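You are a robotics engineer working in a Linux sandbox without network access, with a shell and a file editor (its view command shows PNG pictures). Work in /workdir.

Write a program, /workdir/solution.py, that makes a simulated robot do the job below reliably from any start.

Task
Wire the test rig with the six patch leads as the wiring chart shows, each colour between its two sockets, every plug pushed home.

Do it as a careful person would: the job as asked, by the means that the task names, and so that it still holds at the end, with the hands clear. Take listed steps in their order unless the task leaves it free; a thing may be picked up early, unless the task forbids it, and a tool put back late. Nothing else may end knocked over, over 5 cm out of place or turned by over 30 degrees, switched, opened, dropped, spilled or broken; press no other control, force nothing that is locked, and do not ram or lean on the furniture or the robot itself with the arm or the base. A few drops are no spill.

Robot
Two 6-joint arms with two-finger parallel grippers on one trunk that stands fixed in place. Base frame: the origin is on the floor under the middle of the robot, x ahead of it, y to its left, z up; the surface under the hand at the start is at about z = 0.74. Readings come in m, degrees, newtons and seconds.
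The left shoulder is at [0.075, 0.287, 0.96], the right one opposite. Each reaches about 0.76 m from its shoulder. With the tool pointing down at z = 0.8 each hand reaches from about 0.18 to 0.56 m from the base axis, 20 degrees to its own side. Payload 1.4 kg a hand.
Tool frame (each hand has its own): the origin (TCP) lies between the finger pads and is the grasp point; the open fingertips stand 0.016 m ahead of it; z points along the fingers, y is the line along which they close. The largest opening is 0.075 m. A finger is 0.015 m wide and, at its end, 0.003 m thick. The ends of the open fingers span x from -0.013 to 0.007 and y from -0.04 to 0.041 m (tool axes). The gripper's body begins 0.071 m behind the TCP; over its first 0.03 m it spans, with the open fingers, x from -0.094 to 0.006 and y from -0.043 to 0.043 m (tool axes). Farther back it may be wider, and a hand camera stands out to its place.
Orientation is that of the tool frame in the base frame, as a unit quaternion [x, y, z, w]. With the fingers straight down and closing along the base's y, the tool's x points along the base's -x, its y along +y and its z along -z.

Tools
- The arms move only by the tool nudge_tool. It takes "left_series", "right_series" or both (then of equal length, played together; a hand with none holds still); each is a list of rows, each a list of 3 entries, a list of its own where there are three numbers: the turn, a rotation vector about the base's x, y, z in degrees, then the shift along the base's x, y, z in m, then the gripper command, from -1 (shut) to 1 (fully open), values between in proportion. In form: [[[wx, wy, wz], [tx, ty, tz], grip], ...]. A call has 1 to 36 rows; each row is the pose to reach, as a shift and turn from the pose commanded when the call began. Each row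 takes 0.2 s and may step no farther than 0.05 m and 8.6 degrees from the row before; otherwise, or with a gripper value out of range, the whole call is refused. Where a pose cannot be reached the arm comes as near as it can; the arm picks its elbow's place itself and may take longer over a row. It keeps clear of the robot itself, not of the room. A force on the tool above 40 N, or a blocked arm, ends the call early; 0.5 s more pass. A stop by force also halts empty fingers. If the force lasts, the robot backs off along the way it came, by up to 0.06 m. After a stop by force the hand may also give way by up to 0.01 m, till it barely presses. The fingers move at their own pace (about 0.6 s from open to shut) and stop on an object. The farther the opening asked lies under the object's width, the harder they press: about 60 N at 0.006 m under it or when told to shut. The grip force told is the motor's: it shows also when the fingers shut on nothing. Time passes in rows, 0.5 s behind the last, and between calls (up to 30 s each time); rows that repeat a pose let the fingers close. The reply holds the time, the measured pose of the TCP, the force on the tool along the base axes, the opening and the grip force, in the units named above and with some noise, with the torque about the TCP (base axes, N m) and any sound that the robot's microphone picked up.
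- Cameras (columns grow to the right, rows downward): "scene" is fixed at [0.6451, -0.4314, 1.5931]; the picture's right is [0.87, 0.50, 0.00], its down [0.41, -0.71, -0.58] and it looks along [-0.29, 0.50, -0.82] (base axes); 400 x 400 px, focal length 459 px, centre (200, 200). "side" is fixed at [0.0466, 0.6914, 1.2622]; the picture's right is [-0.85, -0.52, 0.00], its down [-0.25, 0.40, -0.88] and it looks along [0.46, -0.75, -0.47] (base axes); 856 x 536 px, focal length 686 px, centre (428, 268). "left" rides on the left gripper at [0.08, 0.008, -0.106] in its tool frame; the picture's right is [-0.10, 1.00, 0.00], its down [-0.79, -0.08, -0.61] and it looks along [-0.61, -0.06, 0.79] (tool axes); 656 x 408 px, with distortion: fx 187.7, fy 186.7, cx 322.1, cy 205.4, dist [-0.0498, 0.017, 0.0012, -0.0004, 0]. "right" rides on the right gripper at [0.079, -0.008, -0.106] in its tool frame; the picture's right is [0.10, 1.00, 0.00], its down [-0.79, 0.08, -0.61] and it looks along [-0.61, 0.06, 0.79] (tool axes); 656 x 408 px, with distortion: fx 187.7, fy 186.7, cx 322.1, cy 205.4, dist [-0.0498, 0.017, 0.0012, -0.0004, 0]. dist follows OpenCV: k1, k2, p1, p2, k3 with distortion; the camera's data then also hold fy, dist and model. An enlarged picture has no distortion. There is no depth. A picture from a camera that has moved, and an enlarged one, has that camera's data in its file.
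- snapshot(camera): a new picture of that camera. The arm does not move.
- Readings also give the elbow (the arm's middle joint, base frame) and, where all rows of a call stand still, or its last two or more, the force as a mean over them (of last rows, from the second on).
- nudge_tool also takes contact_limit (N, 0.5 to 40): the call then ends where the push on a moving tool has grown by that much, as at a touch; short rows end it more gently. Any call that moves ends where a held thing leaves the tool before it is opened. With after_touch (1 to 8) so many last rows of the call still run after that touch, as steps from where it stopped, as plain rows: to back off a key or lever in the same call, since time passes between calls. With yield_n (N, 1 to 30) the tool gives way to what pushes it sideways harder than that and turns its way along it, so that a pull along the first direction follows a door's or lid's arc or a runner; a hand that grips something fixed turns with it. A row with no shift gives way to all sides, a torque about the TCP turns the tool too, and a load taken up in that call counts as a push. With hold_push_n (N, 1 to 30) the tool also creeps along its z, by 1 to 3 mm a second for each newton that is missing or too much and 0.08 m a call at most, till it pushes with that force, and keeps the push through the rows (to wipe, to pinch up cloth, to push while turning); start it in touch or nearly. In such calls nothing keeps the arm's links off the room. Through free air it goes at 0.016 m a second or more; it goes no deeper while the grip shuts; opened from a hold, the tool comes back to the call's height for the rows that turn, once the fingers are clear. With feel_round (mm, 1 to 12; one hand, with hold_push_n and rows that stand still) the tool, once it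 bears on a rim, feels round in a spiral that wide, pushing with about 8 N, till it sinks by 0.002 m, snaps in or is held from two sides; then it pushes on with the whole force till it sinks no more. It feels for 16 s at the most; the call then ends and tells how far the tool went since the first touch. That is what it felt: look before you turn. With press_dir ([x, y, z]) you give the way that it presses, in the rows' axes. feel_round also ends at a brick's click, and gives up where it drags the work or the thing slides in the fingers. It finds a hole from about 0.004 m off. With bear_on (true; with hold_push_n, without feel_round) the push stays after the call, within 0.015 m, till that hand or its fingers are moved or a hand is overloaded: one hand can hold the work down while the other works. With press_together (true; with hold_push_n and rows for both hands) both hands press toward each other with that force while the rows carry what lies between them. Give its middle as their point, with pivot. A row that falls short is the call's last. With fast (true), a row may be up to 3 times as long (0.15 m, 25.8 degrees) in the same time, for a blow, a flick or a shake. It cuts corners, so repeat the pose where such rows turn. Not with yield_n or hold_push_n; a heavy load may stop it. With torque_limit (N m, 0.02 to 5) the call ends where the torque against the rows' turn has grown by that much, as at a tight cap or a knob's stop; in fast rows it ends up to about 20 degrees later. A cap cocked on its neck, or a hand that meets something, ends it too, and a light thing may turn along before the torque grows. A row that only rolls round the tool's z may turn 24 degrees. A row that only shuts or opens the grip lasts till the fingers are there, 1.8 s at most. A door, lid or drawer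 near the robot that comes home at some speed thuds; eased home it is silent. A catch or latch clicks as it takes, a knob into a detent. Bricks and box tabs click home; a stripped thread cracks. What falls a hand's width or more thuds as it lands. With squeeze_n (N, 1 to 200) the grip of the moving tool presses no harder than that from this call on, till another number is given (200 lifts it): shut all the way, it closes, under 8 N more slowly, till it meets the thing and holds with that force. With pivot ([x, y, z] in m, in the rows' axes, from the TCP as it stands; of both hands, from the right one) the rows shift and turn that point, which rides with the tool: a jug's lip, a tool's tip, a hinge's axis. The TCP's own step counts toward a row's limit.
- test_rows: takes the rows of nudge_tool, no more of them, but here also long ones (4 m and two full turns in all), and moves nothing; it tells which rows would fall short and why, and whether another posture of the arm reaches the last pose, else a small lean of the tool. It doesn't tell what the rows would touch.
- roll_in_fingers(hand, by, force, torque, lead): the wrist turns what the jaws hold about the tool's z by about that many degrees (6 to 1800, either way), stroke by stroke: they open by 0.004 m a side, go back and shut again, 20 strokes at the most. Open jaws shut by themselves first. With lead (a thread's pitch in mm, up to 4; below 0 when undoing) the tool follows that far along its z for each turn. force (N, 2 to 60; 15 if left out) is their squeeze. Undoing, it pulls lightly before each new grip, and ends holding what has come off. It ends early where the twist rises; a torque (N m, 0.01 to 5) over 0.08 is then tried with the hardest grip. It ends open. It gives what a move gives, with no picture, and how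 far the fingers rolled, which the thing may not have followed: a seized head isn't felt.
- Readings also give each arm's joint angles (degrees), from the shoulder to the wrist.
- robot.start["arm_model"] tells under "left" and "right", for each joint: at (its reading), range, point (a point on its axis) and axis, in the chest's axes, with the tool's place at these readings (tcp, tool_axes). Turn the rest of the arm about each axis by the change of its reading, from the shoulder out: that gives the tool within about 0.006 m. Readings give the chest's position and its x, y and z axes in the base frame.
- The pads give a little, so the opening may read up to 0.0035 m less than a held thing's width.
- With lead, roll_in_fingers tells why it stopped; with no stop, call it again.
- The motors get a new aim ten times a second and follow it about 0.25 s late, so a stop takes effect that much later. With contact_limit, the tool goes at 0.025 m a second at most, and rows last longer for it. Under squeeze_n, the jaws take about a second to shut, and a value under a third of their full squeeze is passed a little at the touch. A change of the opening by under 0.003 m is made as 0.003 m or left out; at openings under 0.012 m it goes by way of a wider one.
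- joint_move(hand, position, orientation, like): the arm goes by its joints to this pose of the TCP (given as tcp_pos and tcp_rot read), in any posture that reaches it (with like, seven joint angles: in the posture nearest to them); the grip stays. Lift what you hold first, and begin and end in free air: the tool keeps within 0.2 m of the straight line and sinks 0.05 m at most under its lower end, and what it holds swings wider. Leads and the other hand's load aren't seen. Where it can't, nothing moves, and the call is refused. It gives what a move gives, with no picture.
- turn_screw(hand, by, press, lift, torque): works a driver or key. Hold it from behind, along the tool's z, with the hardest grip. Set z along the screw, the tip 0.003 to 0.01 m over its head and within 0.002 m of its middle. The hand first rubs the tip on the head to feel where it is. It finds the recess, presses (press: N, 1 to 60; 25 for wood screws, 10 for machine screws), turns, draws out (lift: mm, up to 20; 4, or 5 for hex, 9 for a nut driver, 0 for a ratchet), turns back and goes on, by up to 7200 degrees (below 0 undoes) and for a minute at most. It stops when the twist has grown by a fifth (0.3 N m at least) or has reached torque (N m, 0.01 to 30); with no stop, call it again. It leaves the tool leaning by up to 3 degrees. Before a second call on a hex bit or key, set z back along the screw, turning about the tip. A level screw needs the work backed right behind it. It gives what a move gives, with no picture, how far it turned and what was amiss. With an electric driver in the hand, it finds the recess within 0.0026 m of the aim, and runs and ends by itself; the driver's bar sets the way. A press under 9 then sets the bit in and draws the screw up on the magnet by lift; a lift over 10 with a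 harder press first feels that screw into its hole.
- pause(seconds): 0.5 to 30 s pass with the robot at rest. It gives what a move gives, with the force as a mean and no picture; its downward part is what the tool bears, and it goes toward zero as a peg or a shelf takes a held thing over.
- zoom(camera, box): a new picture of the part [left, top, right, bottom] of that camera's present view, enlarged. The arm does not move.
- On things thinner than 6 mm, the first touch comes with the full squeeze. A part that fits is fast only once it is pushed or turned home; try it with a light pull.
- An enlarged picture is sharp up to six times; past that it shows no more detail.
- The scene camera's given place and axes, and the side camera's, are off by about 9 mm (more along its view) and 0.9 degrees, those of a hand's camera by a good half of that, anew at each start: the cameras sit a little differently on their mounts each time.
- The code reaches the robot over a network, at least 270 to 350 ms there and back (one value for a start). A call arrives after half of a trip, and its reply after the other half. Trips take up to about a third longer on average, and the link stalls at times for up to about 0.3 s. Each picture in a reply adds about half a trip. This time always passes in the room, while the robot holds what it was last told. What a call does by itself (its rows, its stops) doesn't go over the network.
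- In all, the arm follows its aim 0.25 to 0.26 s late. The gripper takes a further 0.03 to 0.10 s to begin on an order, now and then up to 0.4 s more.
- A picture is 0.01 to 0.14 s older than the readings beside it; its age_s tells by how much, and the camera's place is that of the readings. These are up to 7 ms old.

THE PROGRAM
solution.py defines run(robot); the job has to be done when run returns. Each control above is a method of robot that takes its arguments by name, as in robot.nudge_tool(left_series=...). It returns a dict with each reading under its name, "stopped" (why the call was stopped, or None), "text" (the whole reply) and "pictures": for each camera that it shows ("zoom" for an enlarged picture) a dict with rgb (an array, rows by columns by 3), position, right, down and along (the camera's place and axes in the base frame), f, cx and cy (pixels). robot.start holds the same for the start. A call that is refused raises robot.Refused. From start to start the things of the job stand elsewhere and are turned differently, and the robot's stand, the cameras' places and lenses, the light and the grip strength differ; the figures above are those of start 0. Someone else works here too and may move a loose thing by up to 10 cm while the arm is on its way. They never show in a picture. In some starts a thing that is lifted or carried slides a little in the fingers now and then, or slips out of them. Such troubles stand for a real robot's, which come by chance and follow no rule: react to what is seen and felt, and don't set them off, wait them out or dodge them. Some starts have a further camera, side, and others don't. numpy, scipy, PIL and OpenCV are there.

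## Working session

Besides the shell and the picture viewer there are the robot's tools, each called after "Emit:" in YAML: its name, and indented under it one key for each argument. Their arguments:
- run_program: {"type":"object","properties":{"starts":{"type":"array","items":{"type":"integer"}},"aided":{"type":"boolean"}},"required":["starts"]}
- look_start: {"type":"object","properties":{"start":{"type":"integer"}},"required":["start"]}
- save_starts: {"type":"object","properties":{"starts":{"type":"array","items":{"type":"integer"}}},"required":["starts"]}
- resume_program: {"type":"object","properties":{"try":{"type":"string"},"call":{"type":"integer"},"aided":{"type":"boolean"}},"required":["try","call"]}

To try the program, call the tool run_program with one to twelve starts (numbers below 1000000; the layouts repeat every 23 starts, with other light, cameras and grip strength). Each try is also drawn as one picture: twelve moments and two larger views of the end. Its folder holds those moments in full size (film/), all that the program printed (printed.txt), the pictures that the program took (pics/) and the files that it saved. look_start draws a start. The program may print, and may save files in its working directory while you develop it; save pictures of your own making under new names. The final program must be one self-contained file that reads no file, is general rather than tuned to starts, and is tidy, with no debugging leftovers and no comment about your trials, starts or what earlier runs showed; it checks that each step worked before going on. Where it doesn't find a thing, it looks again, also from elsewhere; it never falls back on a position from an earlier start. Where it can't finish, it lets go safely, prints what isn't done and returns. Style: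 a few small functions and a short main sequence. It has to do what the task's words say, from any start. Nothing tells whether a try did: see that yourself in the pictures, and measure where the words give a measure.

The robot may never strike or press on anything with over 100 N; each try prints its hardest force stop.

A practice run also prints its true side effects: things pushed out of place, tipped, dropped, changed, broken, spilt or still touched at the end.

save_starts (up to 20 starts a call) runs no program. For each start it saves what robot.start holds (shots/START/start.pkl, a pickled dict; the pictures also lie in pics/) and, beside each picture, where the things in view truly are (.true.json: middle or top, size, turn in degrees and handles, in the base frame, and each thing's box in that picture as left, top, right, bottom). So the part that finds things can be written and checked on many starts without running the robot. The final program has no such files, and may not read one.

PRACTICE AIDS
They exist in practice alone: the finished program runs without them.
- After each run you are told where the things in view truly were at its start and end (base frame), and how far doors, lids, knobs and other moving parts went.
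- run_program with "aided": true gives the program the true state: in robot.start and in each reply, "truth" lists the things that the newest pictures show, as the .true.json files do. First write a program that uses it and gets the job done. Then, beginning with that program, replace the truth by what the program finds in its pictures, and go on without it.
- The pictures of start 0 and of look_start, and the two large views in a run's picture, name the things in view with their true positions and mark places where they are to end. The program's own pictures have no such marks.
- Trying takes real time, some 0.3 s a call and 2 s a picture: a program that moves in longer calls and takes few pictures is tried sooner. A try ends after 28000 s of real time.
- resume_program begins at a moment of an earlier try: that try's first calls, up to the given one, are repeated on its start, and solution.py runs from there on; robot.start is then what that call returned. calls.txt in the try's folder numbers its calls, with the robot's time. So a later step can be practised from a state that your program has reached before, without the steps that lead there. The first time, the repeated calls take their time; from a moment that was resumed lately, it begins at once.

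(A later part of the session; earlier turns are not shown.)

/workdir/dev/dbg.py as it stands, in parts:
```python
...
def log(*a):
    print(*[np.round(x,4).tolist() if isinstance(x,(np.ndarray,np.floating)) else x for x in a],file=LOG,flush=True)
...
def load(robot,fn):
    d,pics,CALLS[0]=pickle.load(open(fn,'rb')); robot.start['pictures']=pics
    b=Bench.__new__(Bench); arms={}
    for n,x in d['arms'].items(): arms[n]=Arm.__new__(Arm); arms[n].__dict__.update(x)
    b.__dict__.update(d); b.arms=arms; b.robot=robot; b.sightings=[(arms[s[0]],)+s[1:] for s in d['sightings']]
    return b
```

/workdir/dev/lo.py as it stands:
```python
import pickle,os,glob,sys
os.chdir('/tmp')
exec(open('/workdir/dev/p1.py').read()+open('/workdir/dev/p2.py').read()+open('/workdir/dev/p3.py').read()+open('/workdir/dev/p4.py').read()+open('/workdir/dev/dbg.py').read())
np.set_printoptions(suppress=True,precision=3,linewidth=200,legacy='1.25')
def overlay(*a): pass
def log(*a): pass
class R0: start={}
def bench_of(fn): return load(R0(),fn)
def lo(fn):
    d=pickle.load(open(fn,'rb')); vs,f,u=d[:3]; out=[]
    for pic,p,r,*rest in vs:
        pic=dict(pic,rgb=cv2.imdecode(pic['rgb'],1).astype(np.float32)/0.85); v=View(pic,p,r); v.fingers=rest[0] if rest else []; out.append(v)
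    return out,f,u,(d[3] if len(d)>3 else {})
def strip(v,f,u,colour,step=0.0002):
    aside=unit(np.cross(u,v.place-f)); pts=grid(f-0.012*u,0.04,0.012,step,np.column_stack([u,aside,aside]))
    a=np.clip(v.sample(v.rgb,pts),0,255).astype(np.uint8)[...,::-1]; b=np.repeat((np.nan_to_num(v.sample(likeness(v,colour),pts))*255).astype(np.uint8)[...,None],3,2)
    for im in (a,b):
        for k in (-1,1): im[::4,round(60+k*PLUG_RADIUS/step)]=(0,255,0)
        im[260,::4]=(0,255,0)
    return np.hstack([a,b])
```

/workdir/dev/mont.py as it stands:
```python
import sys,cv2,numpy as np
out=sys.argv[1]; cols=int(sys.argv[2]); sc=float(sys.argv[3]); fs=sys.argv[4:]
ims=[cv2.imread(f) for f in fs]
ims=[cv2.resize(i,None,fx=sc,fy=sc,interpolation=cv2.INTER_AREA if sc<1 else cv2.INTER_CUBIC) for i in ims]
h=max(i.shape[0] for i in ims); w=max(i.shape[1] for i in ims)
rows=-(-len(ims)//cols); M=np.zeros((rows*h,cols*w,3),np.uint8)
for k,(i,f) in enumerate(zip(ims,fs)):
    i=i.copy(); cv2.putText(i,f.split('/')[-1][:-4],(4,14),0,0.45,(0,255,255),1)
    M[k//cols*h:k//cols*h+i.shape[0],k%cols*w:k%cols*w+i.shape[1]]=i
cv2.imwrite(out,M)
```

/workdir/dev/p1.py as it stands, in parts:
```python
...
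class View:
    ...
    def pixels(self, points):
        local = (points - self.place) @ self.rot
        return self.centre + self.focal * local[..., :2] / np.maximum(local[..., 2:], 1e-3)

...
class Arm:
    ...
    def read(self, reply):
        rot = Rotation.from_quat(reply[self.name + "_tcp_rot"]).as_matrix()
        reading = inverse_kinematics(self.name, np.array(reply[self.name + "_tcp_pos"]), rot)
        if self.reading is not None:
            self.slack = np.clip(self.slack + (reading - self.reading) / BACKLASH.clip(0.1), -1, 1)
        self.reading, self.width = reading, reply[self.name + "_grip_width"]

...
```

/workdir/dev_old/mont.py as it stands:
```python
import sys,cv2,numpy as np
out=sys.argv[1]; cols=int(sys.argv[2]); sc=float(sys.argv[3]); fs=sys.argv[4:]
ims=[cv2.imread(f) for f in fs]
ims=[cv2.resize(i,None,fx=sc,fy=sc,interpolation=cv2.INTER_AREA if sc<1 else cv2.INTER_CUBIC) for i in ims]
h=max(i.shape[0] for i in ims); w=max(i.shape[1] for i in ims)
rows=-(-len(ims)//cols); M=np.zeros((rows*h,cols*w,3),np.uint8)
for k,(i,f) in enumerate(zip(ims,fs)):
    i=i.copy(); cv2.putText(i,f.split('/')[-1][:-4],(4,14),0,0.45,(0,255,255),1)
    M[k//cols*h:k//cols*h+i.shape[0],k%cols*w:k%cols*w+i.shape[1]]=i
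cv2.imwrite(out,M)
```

Emit:
run_program:
  starts: [24,35,38,39,42,53]
  aided: true

```text
start 24: the program ran to its end; ended at 1284 s after 662 calls; force stops 0; side effects: none; picture: runs/025_start24/film.png
truly, at the start (base frame, m): red patch lead middle [0.48, -0.157, 0.742]; red plug middle [0.589, -0.165, 0.746], turned 91.0 degrees; red plug middle [0.588, -0.131, 0.746], turned 91.0 degrees; orange patch lead middle [0.534, 0.357, 0.742]; orange plug middle [0.644, 0.344, 0.746], turned 92.0 degrees; orange plug middle [0.642, 0.378, 0.746], turned 92.0 degrees; black patch lead middle [0.413, 0.111, 0.742]; black plug middle [0.399, 0.221, 0.746], turned -164.0 degrees; black plug middle [0.366, 0.212, 0.746], turned -164.0 degrees; yellow patch lead middle [0.363, 0.05, 0.742]; yellow plug middle [0.33, -0.056, 0.746], turned -9.0 degrees; yellow plug middle [0.363, -0.061, 0.746], turned -9.0 degrees; white patch lead middle [0.415, 0.306, 0.742]; white plug middle [0.525, 0.292, 0.746], turned 92.0 degrees; white plug middle [0.524, 0.326, 0.746], turned 92.0 degrees; blue patch lead middle [0.334, -0.092, 0.742]
truly, at the end (base frame, m): red patch lead middle [0.529, 0.171, 0.821]; red plug middle [0.562, 0.218, 0.783], turned 111.0 degrees; red plug middle [0.498, 0.218, 0.783], turned -80.0 degrees; orange patch lead middle [0.519, 0.169, 0.832]; orange plug middle [0.498, 0.118, 0.783], turned 92.0 degrees; orange plug middle [0.498, 0.182, 0.783], turned 55.0 degrees; black patch lead middle [0.532, 0.095, 0.827]; black plug middle [0.562, 0.182, 0.783], turned 145.0 degrees; black plug middle [0.498, 0.079, 0.783], turned -90.0 degrees; yellow patch lead middle [0.562, 0.032, 0.813]; yellow plug middle [0.498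, 0.04, 0.783], turned 81.0 degrees; yellow plug middle [0.562, 0.096, 0.783], turned 44.0 degrees; white patch lead middle [0.509, 0.013, 0.83]; white plug middle [0.498, -0.038, 0.783], turned 61.0 degrees; white plug middle [0.562, 0.01, 0.783], turned 18.0 degrees; blue patch lead middle [0.559, 0.032, 0.845]
black lead: no loose plug lies within reach

start 35: the program ran to its end; ended at 1153 s after 584 calls; force stops 0; side effects: none; picture: runs/025_start35/film.png
truly, at the start (base frame, m): red patch lead middle [0.371, -0.367, 0.742]; red plug middle [0.48, -0.35, 0.746], turned 108.0 degrees; red plug middle [0.47, -0.318, 0.746], turned 108.0 degrees; orange patch lead middle [0.448, 0.224, 0.742]; orange plug middle [0.538, 0.159, 0.746], turned 63.0 degrees; orange plug middle [0.553, 0.189, 0.746], turned 63.0 degrees; black patch lead middle [0.268, -0.043, 0.742]; black plug middle [0.298, 0.058, 0.746], turned 162.0 degrees; black plug middle [0.266, 0.069, 0.746], turned 162.0 degrees; yellow patch lead middle [0.217, -0.02, 0.742]; yellow plug middle [0.213, -0.131, 0.746], turned 7.0 degrees; yellow plug middle [0.246, -0.127, 0.746], turned 7.0 degrees; white patch lead middle [0.338, 0.115, 0.742]; white plug middle [0.443, 0.15, 0.746], turned 117.0 degrees; white plug middle [0.428, 0.18, 0.746], turned 117.0 degrees; blue patch lead middle [0.307, -0.236, 0.742]
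truly, at the end (base frame, m): red patch lead middle [0.42, 0.015, 0.826]; red plug middle [0.462, 0.068, 0.783], turned 21.0 degrees; red plug middle [0.398, 0.068, 0.783], turned 164.0 degrees; orange patch lead middle [0.452, -0.019, 0.849]; orange plug middle [0.398, -0.032, 0.783], turned 84.0 degrees; orange plug middle [0.398, 0.032, 0.783], turned 29.0 degrees; black patch lead middle [0.473, -0.038, 0.827]; black plug middle [0.398, -0.071, 0.783], turned -96.0 degrees; black plug middle [0.462, 0.032, 0.783], turned -52.0 degrees; yellow patch lead middle [0.476, -0.088, 0.797]; yellow plug middle [0.462, -0.054, 0.783], turned -81.0 degrees; yellow plug middle [0.398, -0.11, 0.783], turned -35.0 degrees; white patch lead middle [0.412, -0.145, 0.802]; white plug middle [0.462, -0.14, 0.783], turned -136.0 degrees; white plug middle [0.398, -0.188, 0.783], turned 124.0 degrees; blue patch lead middle [0.439, -0.163, 0.813]

start 38: the program ran to its end; ended at 1296 s after 662 calls; force stops 2, the hardest at 40 N; side effects: none; picture: runs/025_start38/film.png
truly, at the start (base frame, m): red patch lead middle [0.412, -0.252, 0.742]; red plug middle [0.522, -0.244, 0.746], turned 103.0 degrees; red plug middle [0.514, -0.211, 0.746], turned 103.0 degrees; orange patch lead middle [0.388, 0.3, 0.742]; orange plug middle [0.497, 0.282, 0.746], turned 89.0 degrees; orange plug middle [0.498, 0.316, 0.746], turned 89.0 degrees; black patch lead middle [0.258, -0.027, 0.742]; black plug middle [0.309, 0.067, 0.746], turned 151.0 degrees; black plug middle [0.279, 0.083, 0.746], turned 151.0 degrees; yellow patch lead middle [0.206, 0.009, 0.742]; yellow plug middle [0.185, -0.1, 0.746], turned -2.0 degrees; yellow plug middle [0.219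, -0.101, 0.746], turned -2.0 degrees; white patch lead middle [0.302, 0.256, 0.742]; white plug middle [0.412, 0.241, 0.746], turned 91.0 degrees; white plug middle [0.411, 0.27, 0.746], turned 89.0 degrees; blue patch lead middle [0.255, -0.182, 0.742]
truly, at the end (base frame, m): red patch lead middle [0.42, 0.149, 0.829]; red plug middle [0.398, 0.168, 0.783], turned -71.0 degrees; red plug middle [0.462, 0.168, 0.783], turned -22.0 degrees; orange patch lead middle [0.375, 0.105, 0.794]; orange plug middle [0.398, 0.132, 0.783], turned -132.0 degrees; orange plug middle [0.398, 0.068, 0.783], turned 83.0 degrees; black patch lead middle [0.475, 0.074, 0.812]; black plug middle [0.398, 0.029, 0.783], turned -97.0 degrees; black plug middle [0.462, 0.132, 0.783], turned -42.0 degrees; yellow patch lead middle [0.458, 0.03, 0.803]; yellow plug middle [0.462, 0.046, 0.783], turned 108.0 degrees; yellow plug middle [0.398, -0.01, 0.783], turned -31.0 degrees; white patch lead middle [0.446, -0.101, 0.807]; white plug middle [0.398, -0.088, 0.783], turned 64.0 degrees; white plug middle [0.462, -0.04, 0.783], turned -62.0 degrees; blue patch lead middle [0.465, -0.04, 0.815]
red lead: no loose plug lies within reach

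start 39: the program ran to its end; ended at 1297 s after 651 calls; force stops 0; side effects: none; picture: runs/025_start39/film.png
truly, at the start (base frame, m): red patch lead middle [0.479, -0.187, 0.742]; red plug middle [0.586, -0.212, 0.746], turned 86.0 degrees; red plug middle [0.589, -0.178, 0.746], turned 86.0 degrees; orange patch lead middle [0.318, 0.425, 0.742]; orange plug middle [0.4, 0.349, 0.746], turned 56.0 degrees; orange plug middle [0.419, 0.377, 0.746], turned 56.0 degrees; black patch lead middle [0.418, 0.129, 0.744]; black plug middle [0.416, 0.239, 0.746], turned -166.0 degrees; black plug middle [0.383, 0.231, 0.746], turned -166.0 degrees; yellow patch lead middle [0.378, 0.053, 0.742]; yellow plug middle [0.3, -0.026, 0.746], turned -36.0 degrees; yellow plug middle [0.328, -0.046, 0.746], turned -36.0 degrees; white patch lead middle [0.423, 0.333, 0.742]; white plug middle [0.521, 0.316, 0.746], turned 70.0 degrees; white plug middle [0.533, 0.348, 0.746], turned 70.0 degrees; blue patch lead middle [0.286, -0.107, 0.742]
truly, at the end (base frame, m): red patch lead middle [0.524, 0.192, 0.845]; red plug middle [0.562, 0.218, 0.783], turned 128.0 degrees; red plug middle [0.498, 0.218, 0.783], turned -77.0 degrees; orange patch lead middle [0.551, 0.146, 0.818]; orange plug middle [0.498, 0.118, 0.783], turned 94.0 degrees; orange plug middle [0.498, 0.182, 0.783], turned 58.0 degrees; black patch lead middle [0.528, 0.125, 0.803]; black plug middle [0.562, 0.182, 0.785], turned 71.0 degrees; black plug middle [0.498, 0.079, 0.783], turned -86.0 degrees; yellow patch lead middle [0.572, 0.066, 0.798]; yellow plug middle [0.498, 0.04, 0.783], turned -97.0 degrees; yellow plug middle [0.562, 0.096, 0.783], turned -39.0 degrees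; white patch lead middle [0.563, -0.056, 0.831]; white plug middle [0.498, -0.038, 0.783], turned 95.0 degrees; white plug middle [0.562, 0.01, 0.783], turned -52.0 degrees; blue patch lead middle [0.565, 0.027, 0.824]
black lead: no loose plug lies within reach

start 42: the program ran to its end; ended at 1366 s after 678 calls; force stops 2, the hardest at 40 N; side effects: none; picture: runs/025_start42/film.png
truly, at the start (base frame, m): red patch lead middle [0.4, -0.299, 0.742]; red plug middle [0.51, -0.307, 0.746], turned 95.0 degrees; red plug middle [0.508, -0.273, 0.746], turned 95.0 degrees; orange patch lead middle [0.282, 0.283, 0.743]; orange plug middle [0.387, 0.247, 0.746], turned 79.0 degrees; orange plug middle [0.393, 0.28, 0.746], turned 80.0 degrees; black patch lead middle [0.317, -0.077, 0.743]; black plug middle [0.321, 0.034, 0.746], turned -173.0 degrees; black plug middle [0.287, 0.029, 0.746], turned -172.0 degrees; yellow patch lead middle [0.274, -0.016, 0.742]; yellow plug middle [0.222, -0.113, 0.746], turned -20.0 degrees; yellow plug middle [0.254, -0.124, 0.746], turned -20.0 degrees; white patch lead middle [0.36, 0.245, 0.742]; white plug middle [0.46, 0.197, 0.746], turned 73.0 degrees; white plug middle [0.469, 0.23, 0.746], turned 73.0 degrees; blue patch lead middle [0.319, -0.251, 0.742]
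truly, at the end (base frame, m): red patch lead middle [0.428, 0.091, 0.816]; red plug middle [0.398, 0.118, 0.783], turned -78.0 degrees; red plug middle [0.462, 0.118, 0.783], turned 66.0 degrees; orange patch lead middle [0.381, 0.075, 0.809]; orange plug middle [0.398, 0.082, 0.783], turned -144.0 degrees; orange plug middle [0.398, 0.018, 0.783], turned 82.0 degrees; black patch lead middle [0.47, 0.015, 0.812]; black plug middle [0.462, 0.082, 0.783], turned 153.0 degrees; black plug middle [0.398, -0.021, 0.783], turned -99.0 degrees; yellow patch lead middle [0.482, -0.046, 0.813]; yellow plug middle [0.398, -0.06, 0.783], turned -39.0 degrees; yellow plug middle [0.462, -0.004, 0.783], turned 97.0 degrees; white patch lead middle [0.471, -0.141, 0.844]; white plug middle [0.398, -0.138, 0.783], turned -47.0 degrees; white plug middle [0.462, -0.09, 0.783], turned 92.0 degrees; blue patch lead middle [0.413, -0.092, 0.826]
red lead: no loose plug lies within reach

start 53: the program ran to its end; ended at 1292 s after 691 calls; force stops 0; side effects: none; picture: runs/025_start53/film.png
truly, at the start (base frame, m): red patch lead middle [0.376, -0.383, 0.742]; red plug middle [0.483, -0.408, 0.746], turned 85.0 degrees; red plug middle [0.486, -0.374, 0.746], turned 85.0 degrees; orange patch lead middle [0.414, 0.135, 0.742]; orange plug middle [0.522, 0.161, 0.746], turned 113.0 degrees; orange plug middle [0.509, 0.192, 0.746], turned 113.0 degrees; black patch lead middle [0.409, -0.147, 0.742]; black plug middle [0.401, -0.037, 0.746], turned -167.0 degrees; black plug middle [0.368, -0.045, 0.746], turned -167.0 degrees; yellow patch lead middle [0.314, -0.134, 0.742]; yellow plug middle [0.325, -0.244, 0.746], turned 15.0 degrees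; yellow plug middle [0.358, -0.235, 0.746], turned 15.0 degrees; white patch lead middle [0.305, 0.071, 0.742]; white plug middle [0.407, 0.028, 0.746], turned 76.0 degrees; white plug middle [0.415, 0.061, 0.746], turned 76.0 degrees; blue patch lead middle [0.373, -0.299, 0.742]
truly, at the end (base frame, m): red patch lead middle [0.542, 0.029, 0.814]; red plug middle [0.562, 0.018, 0.783], turned -137.0 degrees; red plug middle [0.498, 0.018, 0.783], turned 121.0 degrees; orange patch lead middle [0.475, -0.036, 0.798]; orange plug middle [0.498, -0.082, 0.783], turned 124.0 degrees; orange plug middle [0.498, -0.018, 0.783], turned 8.0 degrees; black patch lead middle [0.573, -0.072, 0.804]; black plug middle [0.498, -0.121, 0.783], turned -56.0 degrees; black plug middle [0.562, -0.018, 0.783], turned 79.0 degrees; yellow patch lead middle [0.573, -0.132, 0.791]; yellow plug middle [0.562, -0.104, 0.783], turned -92.0 degrees; yellow plug middle [0.498, -0.16, 0.783], turned -48.0 degrees; white patch lead middle [0.533, -0.165, 0.83]; white plug middle [0.43, -0.13, 0.758], turned -94.0 degrees; white plug middle [0.498, -0.238, 0.783], turned -67.0 degrees; blue patch lead middle [0.525, -0.179, 0.811]
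white lead: the plug is not seen in the fingers
white lead: the fingers missed the plug
white lead: the fingers missed the plug
white lead: the fingers missed the plug
white lead: the fingers missed the plug
white lead: the fingers missed the plug
white lead: the fingers missed the plug
white lead: the fingers missed the plug
```

```bash
cd /workdir; grep -h END runs/025_start*/log.txt; grep -H NOTE runs/025_start*/log.txt | grep -v "None \['heard: snap'\]" | cut -c10-230; echo; awk '/== .* black supply/{c++} c>=2' runs/025_start39/log.txt | head -24 | cut -c1-170
```

```text
END 1283.9 12 13 1
END 1152.5 12 12 0
END 1295.7 12 13 1
END 1295.9 12 13 1
END 1365.7 12 13 1
END 1291.7 11 11 0
start24/log.txt:NOTE 440.0 None ['heard: pop']
start38/log.txt:NOTE 222.6 stopped in row 6 (right hand): the force on the tool passed its limit at 40 N (the readings are from after the stop); the commanded pose is now the measured one ['heard: snap', 'stopped in row 6
start38/log.txt:NOTE 1175.4 None ['heard: pop']
start38/log.txt:NOTE 1286.0 stopped in row 6 (left hand): the force on the tool passed its limit at 40 N (the readings are from after the stop); the commanded pose is now the measured one ['heard: snap', 'stopped in row 6
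start39/log.txt:NOTE 473.4 None ['heard: pop']
start42/log.txt:NOTE 1025.2 stopped in row 6 (left hand): the force on the tool passed its limit at 40 N (the readings are from after the stop); the commanded pose is now the measured one ['heard: snap', 'stopped in row 6
start42/log.txt:NOTE 1215.8 None ['heard: pop']
start42/log.txt:NOTE 1355.5 stopped in row 6 (left hand): the force on the tool passed its limit at 40 N (the readings are from after the stop); the commanded pose is now the measured one ['heard: snap', 'stopped in row 6

== 510.0 black supply - left 0.0522 20 180 [0.5708, 0.1724, 0.7762]
  option 0.7933 [0.431, -0.0166] [-0.94, -0.34] left 0.5867
  option 0.618 [0.4685, -0.0556] [-0.0, -1.0] left 1.075
  located [0.4173, -0.0197, 0.7477] [-0.7755, -0.3219, -0.5431] up 0.0016 0.7377 0.875
  shut 538.8 left -62.1042 [0.0023] [-0.2381, -0.8698, 0.4464] 0.0108
  meeting 0.105 [0.3544, 0.0709, 0.88] [0.34, 0.08, 0.9] [0.6436, -0.3716, -0.6691] 1
  held [1.6433, 1.4628, -2.3127] slant -62.1 -63.0 0.344 0.625
  vise 555.6 [0.0005] [-0.0028, 0.0, 0.0112] 0.0108
  regrip 564.6 [0.0006] [0.5141, -0.0, 0.2195] 0.0108
  held [0.0769, 0.6663, 0.1706] slant 20.0 20.0 0.1563 0.875
  ring [-0.9899, -0.5055, 0.0] 0.8978
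  down 0 [0.0, 0.0, 0.0] [-0.3918, 1.5936, 0.0] 0.3044
  push 583.3 11 [0.0, 0.0] [-0.655, 0.5964, 7.7772] [2.8, -1.0, 12.8] 0.0108
  down 1 [0.0, -0.5, 0.0] [0.3678, -2.0559, 0.0] 0.0935
  push 589.8 11 [0.0, 0.0] [-0.4068, -0.9964, 7.739] [-1.4, 0.4, 13.5] 0.0108
  down 2 [0.0, 0.0, 0.0] [0.8955, 1.4892, 0.0] 0.1209
  push 596.3 11 [0.0, 0.0] [0.2696, 1.3718, 7.732] [-2.1, -0.6, 12.4] 0.0108
  down 3 [0.0, 0.0, 0.0] [0.1886, -1.014, 0.0] 0.1468
  push 602.7 11 [0.0, 0.0] [-2.0985, 0.406, -3.4389] [3.5, -1.4, 10.1] 0.0108
  in 3 [-2.1929, -0.5641, -9.4389]
  push 605.2 22 [0.0, 0.0] [1.8644, -0.6613, 3.079] [-1.8, 0.0, 23.2] 0.0108
  push 607.0 27 [0.0, 0.0] [4.2609, -1.4408, -2.1239] [-0.6, -0.1, 26.8] 0.0108
NOTE 608.9 None ['heard: snap']
  push 608.9 30 [2.0, 0.0] [4.731, -0.4009, -2.7422] [-3.3, 1.3, 28.4] 0.0108
```

```bash
cd /workdir && awk '/== .* white speaker/{c++} c>=1' runs/025_start53/log.txt | head -26 | cut -c1-170; ls runs/025_start53/*white*.jpg | tr '\n' ' '
```

```text
== 775.4 white speaker left right 0.0879 20 190 [0.5627, -0.1877, 0.7761]
  option 0.7665 [0.4427, -0.1258] [-0.98, -0.17] right 1.0
  option 0.628 [0.4547, -0.2518] [0.17, -0.98] right 1.0125
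  option 0.812 [0.4412, -0.1298] [-1.0, 0.0] right 1.025
  option 0.6379 [0.4547, 0.0322] [0.17, 0.98] right 1.075
  option 0.6121 [0.2642, -0.4348] [-1.0, 0.0] right 0.0215
  located [0.2517, -0.4363, 0.736] [-1.0, 0.0003, 0.0065] up -0.01 0.7374 1.0
  shut 799.0 right 80.3706 [0.0018] [2.5762, -0.4835, 9.8785] 0.0
SETBACK 801.9 the fingers missed the plug
== 807.7 white speaker left right 0.1082 20 200 [0.5627, -0.1877, 0.7761]
  option 0.6066 [0.2637, -0.4348] [-1.0, 0.0] right 0.025
  located [0.2513, -0.4364, 0.7359] [-1.0, 0.0031, 0.0078] up -0.0101 0.7403 1.0
  shut 824.6 right 80.4467 [0.002] [3.2557, 1.6062, 9.9738] 0.0
SETBACK 827.6 the fingers missed the plug
== 833.5 white speaker left right 0.1458 20 180 [0.5627, -0.1877, 0.7761]
  option 0.6059 [0.2633, -0.4349] [-1.0, 0.0] right 0.025
  located [0.2511, -0.4361, 0.7367] [-1.0, 0.0008, 0.0072] up -0.0093 0.733 1.0
  shut 847.9 right 80.4123 [0.0016] [-0.8106, 0.6083, 9.5238] 0.0
SETBACK 851.1 the fingers missed the plug
== 857.1 white speaker left right 0.1596 25 180 [0.5627, -0.1877, 0.7761]
  option 0.6169 [0.2657, -0.4333] [-1.0, 0.0] right 0.0145
  located [0.2514, -0.4363, 0.737] [-0.9999, 0.006, 0.0091] up -0.009 0.7399 1.0
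  shut 876.5 right 80.5242 [0.0004] [4.5246, -1.5974, 9.1164] 0.0
SETBACK 879.5 the fingers missed the plug
== 885.3 white speaker left right 0.0632 20 190 [0.5627, -0.1877, 0.7761]
  option 0.6055 [0.2634, -0.4348] [-1.0, 0.0] right 0.025
runs/025_start53/o043_white.jpg runs/025_start53/o045_white.jpg runs/025_start53/o047_white.jpg runs/025_start53/o049_white.jpg runs/025_start53/o052_white.jpg runs/025_start53/o053_white.jpg runs/025_start53/o055_white.jpg runs/025_start53/o057_white.jpg runs/025_start53/o059_white.jpg runs/025_start53/o061_white.jpg runs/025_start53/o063_white.jpg runs/025_start53/o065_white.jpg runs/025_start53/o067_white.jpg 
```

```bash
cd /workdir && awk '/== .* black supply/{c++} c>=2' runs/025_start39/log.txt | sed -n 25,29p | cut -c1-170; for s in 24 35 38 39 42 53; do echo $s $(grep ' gap' runs/025_start$s/log.txt | python3 -c "
import sys,re
for l in sys.stdin:
    n=re.findall(r'-?[\d.]+',l); print('%.1f(%.1f)'%(float(n[2]),float(n[3])),end=' ')"); done; python3 dev/mont.py v/a.png 3 0.7 runs/025_start53/o052_white.jpg runs/025_start53/o051_scene.jpg runs/025_start53/o054_scene.jpg  $(ls runs/025_start39/*_black.jpg | tail -2) $(ls runs/025_start39/*_scene.jpg | tail -1)
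```

```text
  push 612.3 2 [0.0, 0.0] [0.4947, -1.5599, -0.582] [-1.2, -0.1, 1.6] 0.0108
  gap [-0.0, 0.0011, -0.4772] 0.144 0.375
STATE 294 supply -
== 616.3 blue right right 0.0795 20 210 [0.5025, -0.0071, 0.7762]
  option 0.8584 [0.3855, -0.0725] [0.98, 0.17] right 0.075
24 -1.3(0.1) -1.5(0.1) -1.1(0.4) -0.5(0.4) -1.6(0.2) 0.8(0.5) -1.5(-0.0) 0.0(-0.3) -3.1(-0.3) -0.7(1.0) -0.5(0.7) -1.1(0.9) -0.6(0.9)
35 0.5(0.7) -0.2(0.7) -0.8(0.4) -0.6(0.6) -0.4(0.8) -0.2(0.7) -1.3(-0.1) -0.4(-0.2) 0.5(1.0) 1.6(0.6) 0.4(0.4) -1.9(0.1)
38 0.1(0.8) -3.2(0.4) -0.5(0.4) -0.9(0.4) -0.5(0.5) -0.4(0.7) -1.5(-0.2) 4.3(-0.1) 0.3(1.0) -0.2(0.7) 0.7(0.9) 0.6(0.9) 0.6(0.3)
39 0.2(0.9) -0.8(0.9) -0.5(0.4) -0.7(0.5) -0.5(0.1) -0.2(0.7) 0.3(0.3) 0.0(-0.2) 14.5(-0.2) 0.7(1.0) 0.0(0.7) 0.7(0.8) 0.2(0.9)
42 0.0(0.6) -0.6(0.9) -0.4(0.3) 0.1(0.5) 0.1(0.8) 0.1(0.7) -1.8(-0.2) 34.5(-0.1) 0.3(1.0) 1.0(0.7) 0.3(0.9) 0.5(0.9) 1.0(0.5)
53 -0.0(0.9) 0.7(0.9) -0.8(0.5) -1.8(0.3) 0.3(0.9) -0.7(0.9) -1.0(-0.3) 0.4(1.0) 0.3(0.6) 0.0(0.8) -0.5(0.3)
```

View /workdir/v/a.png

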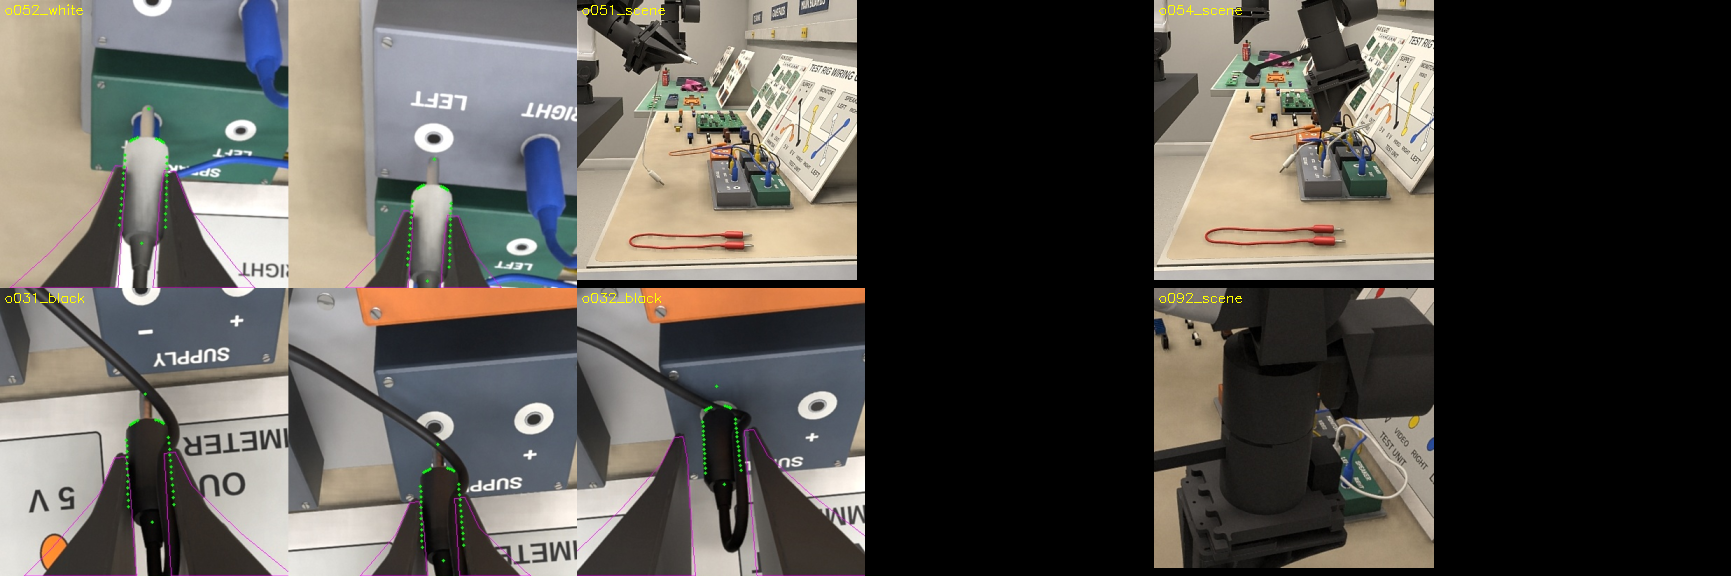

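```bash
cd /workdir && cat > dev/t23.py <<'E'
import pickle,glob,sys
run,c=sys.argv[1:3]; last=None
for fn in sorted(glob.glob(f'/workdir/runs/{run}/o*.pkl')):
    ex=pickle.load(open(fn,'rb'))[3]
    t=sorted((x['centre'],x.get('tilt')) for x in ex['truth'] or [] if x['name']==c+' plug')
    if t!=last and t: print(fn[-8:-4],ex['colour'],t); last=t
E
python3 dev/t23.py 025_start39 black | tail -22; python3 dev/t23.py 024_start35 black | tail -8; awk '/== .* black 0 V/{c++} c>=1' runs/024_start35/log.txt | grep -E 'push|NOTE|gap|in ' | head -8 | cut -c1-150
```

```text
o001 yellow [([0.383, 0.231, 0.746], 90), ([0.416, 0.239, 0.746], 90)]
o017 black [([0.351, 0.148, 0.746], 90), ([0.381, 0.052, 0.895], 112)]
o020 black [([0.412, 0.041, 0.752], 60), ([0.488, 0.084, 0.813], 1)]
o021 black [([0.41, 0.031, 0.753], 59), ([0.498, 0.079, 0.783], 0)]
o026 black [([0.417, -0.005, 0.753], 58), ([0.491, 0.082, 0.816], 0)]
o027 black [([0.418, -0.011, 0.753], 57), ([0.498, 0.079, 0.783], 0)]
o029 black [([0.353, 0.086, 0.896], 91), ([0.498, 0.079, 0.783], 0)]
o031 black [([0.498, 0.079, 0.783], 0), ([0.554, 0.183, 0.816], 0)]
o032 black [([0.498, 0.079, 0.783], 0), ([0.562, 0.182, 0.785], 1)]
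o001 yellow [([0.266, 0.069, 0.746], 90), ([0.298, 0.058, 0.746], 90)]
o013 yellow [([0.263, 0.071, 0.746], 90), ([0.298, 0.058, 0.746], 90)]
o020 black [([0.284, -0.134, 0.746], 90), ([0.396, -0.022, 0.897], 106)]
o022 black [([0.3, -0.126, 0.751], 65), ([0.392, -0.067, 0.815], 1)]
o023 black [([0.299, -0.124, 0.751], 65), ([0.398, -0.071, 0.784], 1)]
o026 black [([0.315, -0.165, 0.876], 54), ([0.398, -0.071, 0.784], 1)]
o028 black [([0.398, -0.071, 0.784], 0), ([0.456, 0.035, 0.814], 1)]
o029 black [([0.398, -0.071, 0.784], 0), ([0.462, 0.032, 0.783], 1)]
NOTE 362.6 None ["left hand out of reach, approached as far as the arm can: row 1 (row 1: the arm would meet the robot's body; short by 0.004 m and 0.
NOTE 365.9 None ["left hand out of reach, approached as far as the arm can: row 1 (row 1: the arm would meet the robot's body; short by 0.018 m and 0.
NOTE 425.9 None ['heard: snap']
  push 425.9 11 [-0.4298, 0.249, -7.5752] [1.5, -3.5, 8.0] 0.0109
  in 0 [-0.4195, 0.1674, -13.5752]
  push 428.1 2 [1.0181, -0.5121, -0.6139] [1.0, -2.0, 2.5] 0.0109
  gap [0.0122, 0.0178, 0.825] 0.3674 1.0
  push 500.5 11 [-0.4925, -0.0442, -3.6394] [1.5, -1.5, 10.2] 0.0112
```

```bash
cd /workdir && cat > dev/sum.py <<'E'
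import re,sys,glob
for fn in sorted(glob.glob(f'/workdir/runs/{sys.argv[1]}_*/log.txt')):
    L=open(fn).read().split('\n'); snaps=[]; pecks=[]
    for i,l in enumerate(L):
        if 'heard: snap' in l or "['heard: s" in l:
            n=next((x for x in L[i:] if x.startswith('  push')),None); snaps.append(n.split()[2] if n else '?')
        if l.startswith('  in '): pecks.append(l.split()[1])
    print(fn.split('/')[-2][4:],'snap',' '.join(snaps),'| pecks',''.join(pecks),'| picks',sum(l.startswith('  shut') for l in L),'laydowns',sum(l.startswith('  lay down') for l in L),'|',[l for l in L if l.startswith('END')],'stops',sum('stopped in' in l for l in L),'reach',sum('out of reach' in l for l in L))
    cur=''
    for l in L:
        if l.startswith('== ') and 'again' not in l: cur=' '.join(l.split()[2:5])
        if l.startswith(('SETBACK','NO ROUTE','Traceback')): print('     ',cur,':',l[8:90])
E
python3 dev/sum.py 025; grep -h -A3 -E '^== [0-9.]+ (yellow monitor|black supply|blue speaker|white speaker|orange ammeter out|red supply)' runs/025_start*/log.txt | grep -c located; python3 - <<'E'
import re,glob,numpy as np
for fn in sorted(glob.glob('/workdir/runs/025_*/log.txt')):
    L=open(fn).read().split('\n'); out=[]; hole=None
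    for i,l in enumerate(L):
        if l.startswith('== ') and 'again' not in l:
            p=np.array(eval(l[l.rindex('['):])); c=l.split()[2]
            if hole is not None and c==pc and any(s in l for s in('monitor','supply','speaker','ammeter out')):
                n=next((x for x in L[i+1:] if x.startswith(('  located','SETBACK'))))
                if n.startswith('  loc'):
                    v=[eval(x) for x in re.findall(r'\[.*?\]',n)]; d=np.array(v[0])-hole
                    out.append(f'{c[:3]} {d[0]:.2f},{d[1]:.2f} t{np.degrees(np.arcsin(-v[1][2])):.0f}')
                else: out.append(c[:3]+' none')
            else: hole=p
            pc=c
    print(fn[-15:-8],' | '.join(out))
E
```

```text
start24 snap 22 22 22 22 22 22 22 22 22 22 22 22 22 | pecks 0000000140000 | picks 13 laydowns 1 | ['END 1283.9 12 13 1'] stops 0 reach 0
      black supply - : 406.7 no loose plug lies within reach
start35 snap 22 22 11 22 22 22 22 22 22 22 22 22 | pecks 001013001100 | picks 12 laydowns 0 | ['END 1152.5 12 12 0'] stops 0 reach 0
start38 snap 22 22 22 22 22 22 22 22 22 22 22 22 22 | pecks 0010000000001 | picks 13 laydowns 1 | ['END 1295.7 12 13 1'] stops 2 reach 0
      red supply + : 1146.4 no loose plug lies within reach
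start39 snap 22 22 22 22 30 22 11 11 22 22 22 22 22 | pecks 1021300000000 | picks 13 laydowns 1 | ['END 1295.9 12 13 1'] stops 0 reach 0
      black supply - : 443.5 no loose plug lies within reach
start42 snap 22 22 22 22 22 22 22 22 22 22 22 22 22 | pecks 0000000200000 | picks 15 laydowns 3 | ['END 1365.7 12 13 1'] stops 2 reach 0
      red supply + : 1182.4 no loose plug lies within reach
start53 snap 22 22 22 22 22 22 22 22 22 11 27 | pecks 00000000000 | picks 19 laydowns 1 | ['END 1291.7 11 11 0'] stops 0 reach 0
      white left right : 669.7 the plug is not seen in the fingers
      white speaker left : 801.9 the fingers missed the plug
      white speaker left : 827.6 the fingers missed the plug
      white speaker left : 851.1 the fingers missed the plug
      white speaker left : 879.5 the fingers missed the plug
      white speaker left : 902.8 the fingers missed the plug
      white speaker left : 927.5 the fingers missed the plug
      white speaker left : 950.7 the fingers missed the plug
43
start24 yel -0.18,0.04 t-1 | bla -0.08,-0.04 t0 | bla -0.09,0.02 t18 | blu -0.17,-0.06 t0 | whi -0.13,0.07 t11 | ora -0.18,0.05 t-1 | red -0.10,-0.09 t25
start35 yel -0.13,0.10 t7 | bla -0.10,0.01 t11 | blu -0.14,-0.07 t-0 | whi -0.15,-0.05 t1 | ora -0.14,0.06 t6 | red -0.10,-0.07 t22
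start38 yel -0.10,0.15 t1 | bla -0.10,0.02 t12 | blu -0.14,-0.07 t1 | whi -0.08,0.10 t1 | ora -0.16,0.03 t-1 | red none | red -0.05,0.07 t13
start39 yel -0.10,-0.03 t27 | bla -0.10,-0.04 t31 | bla -0.09,-0.09 t33 | blu -0.19,-0.06 t-1 | whi -0.14,0.10 t1 | ora -0.18,0.06 t-0 | red -0.12,-0.10 t16
start42 yel -0.11,-0.07 t0 | bla -0.11,-0.00 t23 | blu -0.14,-0.03 t-0 | whi -0.10,0.12 t23 | ora -0.16,0.04 t-1 | red none | red -0.07,0.05 t1
start53 yel -0.15,0.10 t21 | bla -0.10,0.11 t28 | blu -0.19,0.02 t-0 | whi -0.25,-0.20 t-0 | whi -0.25,-0.20 t-0 | whi -0.25,-0.20 t-0 | whi -0.25,-0.20 t-1 | whi -0.25,-0.20 t-0 | whi -0.25,-0.20 t-0 | whi -0.25,-0.20 t-0 | ora -0.21,-0.07 t-1 | red -0.13,-0.05 t1
```

```bash
cd /workdir && python3 - <<'E'
exec(open('/workdir/dev/lo.py').read())
a=lo('/workdir/runs/025_start39/o031.pkl')[0][1].rgb; b=lo('/workdir/runs/025_start39/o032.pkl')[0][0].rgb
def g(x): return cv2.resize((255*np.clip(x/255,0,1)**0.5).astype(np.uint8)[90:330,200:440,::-1],None,fx=2.5,fy=2.5,interpolation=cv2.INTER_CUBIC)
f=cv2.imread('/workdir/runs/025_start39/film.png'); print(f.shape)
fs=sorted(glob.glob('/workdir/runs/025_start39/*_scene.jpg')); c=cv2.resize(cv2.imread(fs[-1]),(600,600),interpolation=cv2.INTER_CUBIC)
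cv2.imwrite('/workdir/v/a.png',np.hstack([g(a),g(b),c])); print(fs[-1],os.listdir('/workdir/runs/025_start39/film'))
E
```

```text
(1000, 1280, 3)
/workdir/runs/025_start39/o092_scene.jpg ['09_993s.png', '07_616s.png', '02_83s.png', '04_229s.png', '10_1163s.png', '03_166s.png', '06_448s.png', '00_0s.png', '05_324s.png', '08_808s.png', '11_1297s.png', '01_43s.png']
```

View /workdir/v/a.png

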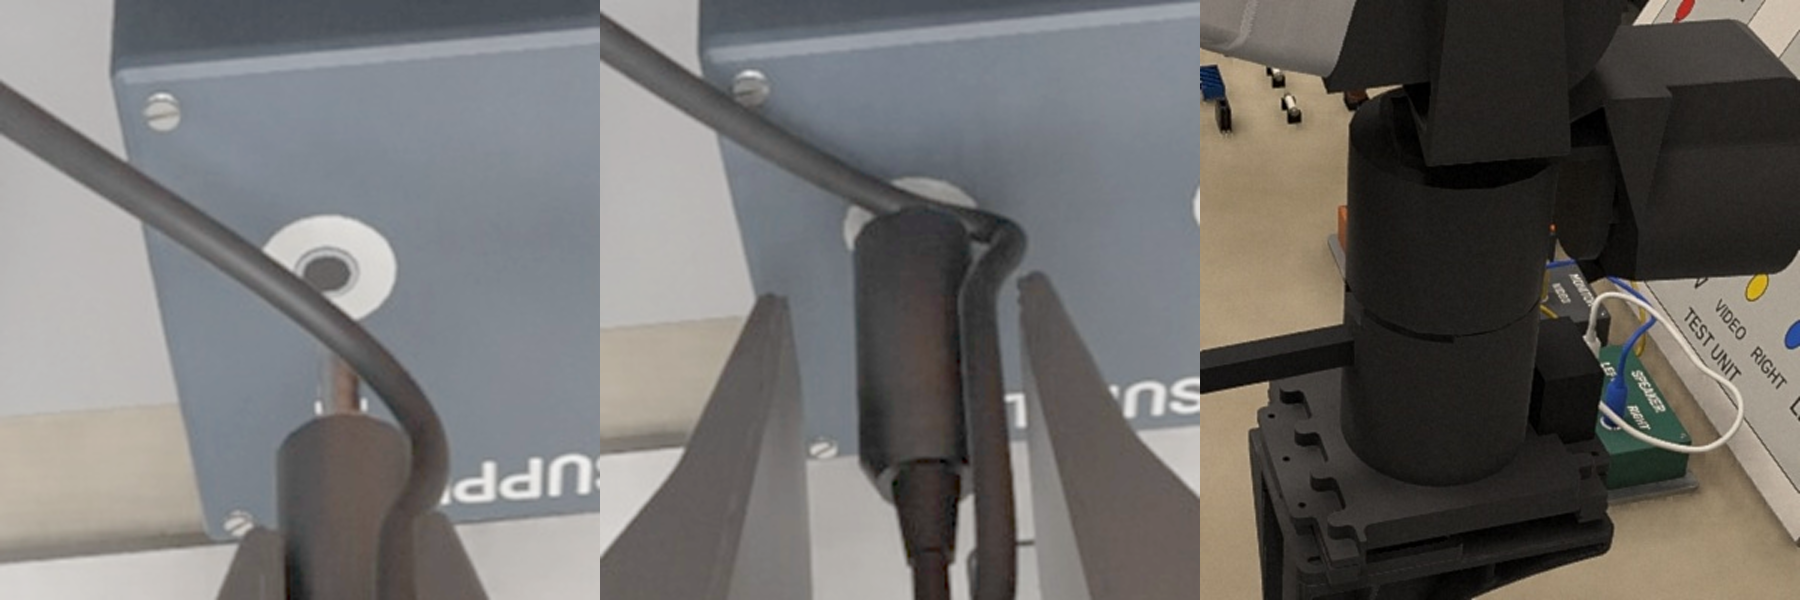

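```bash
cd /workdir && cat > dev/t24.py <<'E'
exec(open('/workdir/dev/lo.py').read())
rows=[]
for run in sorted(glob.glob(f'/workdir/runs/{sys.argv[1]}_*')):
    fs=sorted(glob.glob(run+'/o*.pkl')); A=[];B=[]; prev=None
    for fn in fs:
        vs,f,u,ex=lo(fn)
        if np.linalg.norm(f)<0.1: prev=(vs[-1],f,u)
        elif len(vs)==1:
            v,pf,pu=prev
            def crop(v,p,r):
                c=v.pixels(p); s=v.focal*r/((p-v.place)@v.rot[:,2]); M=np.array([[s/65,0,c[0]-s],[0,s/65,c[1]-s]])
                return cv2.warpAffine((255*np.clip(v.rgb/255,0,1)**0.7).astype(np.uint8),M,(130,130),flags=cv2.WARP_INVERSE_MAP|cv2.INTER_LINEAR)[...,::-1]
            A.append(crop(v,pf+0.022*pu,0.025)); B.append(crop(vs[0],f*[1,1,0]+0.78*Z,0.02))
    for r in (A,B): rows.append(np.hstack((r+[0*r[0]]*13)[:13]))
cv2.imwrite('/workdir/v/a.png',np.vstack(rows))
E
python3 dev/t24.py 025; grep -h '  shut' runs/025_*/log.txt | awk '{printf "%d ", $4} END {print ""}'
```

```text
-61 90 90 92 -64 89 -60 89 -55 90 -60 85 74 89 78 89 94 -64 85 -61 79 -54 79 -64 -62 91 -63 91 93 -64 84 -64 98 -64 80 -59 85 97 89 73 90 -62 -64 90 -64 88 -60 90 -61 86 83 91 89 90 76 -64 90 -64 85 77 -60 85 -60 84 124 79 89 69 90 72 -60 90 -60 89 80 80 80 80 80 80 80 -53 90 -61 88 
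```

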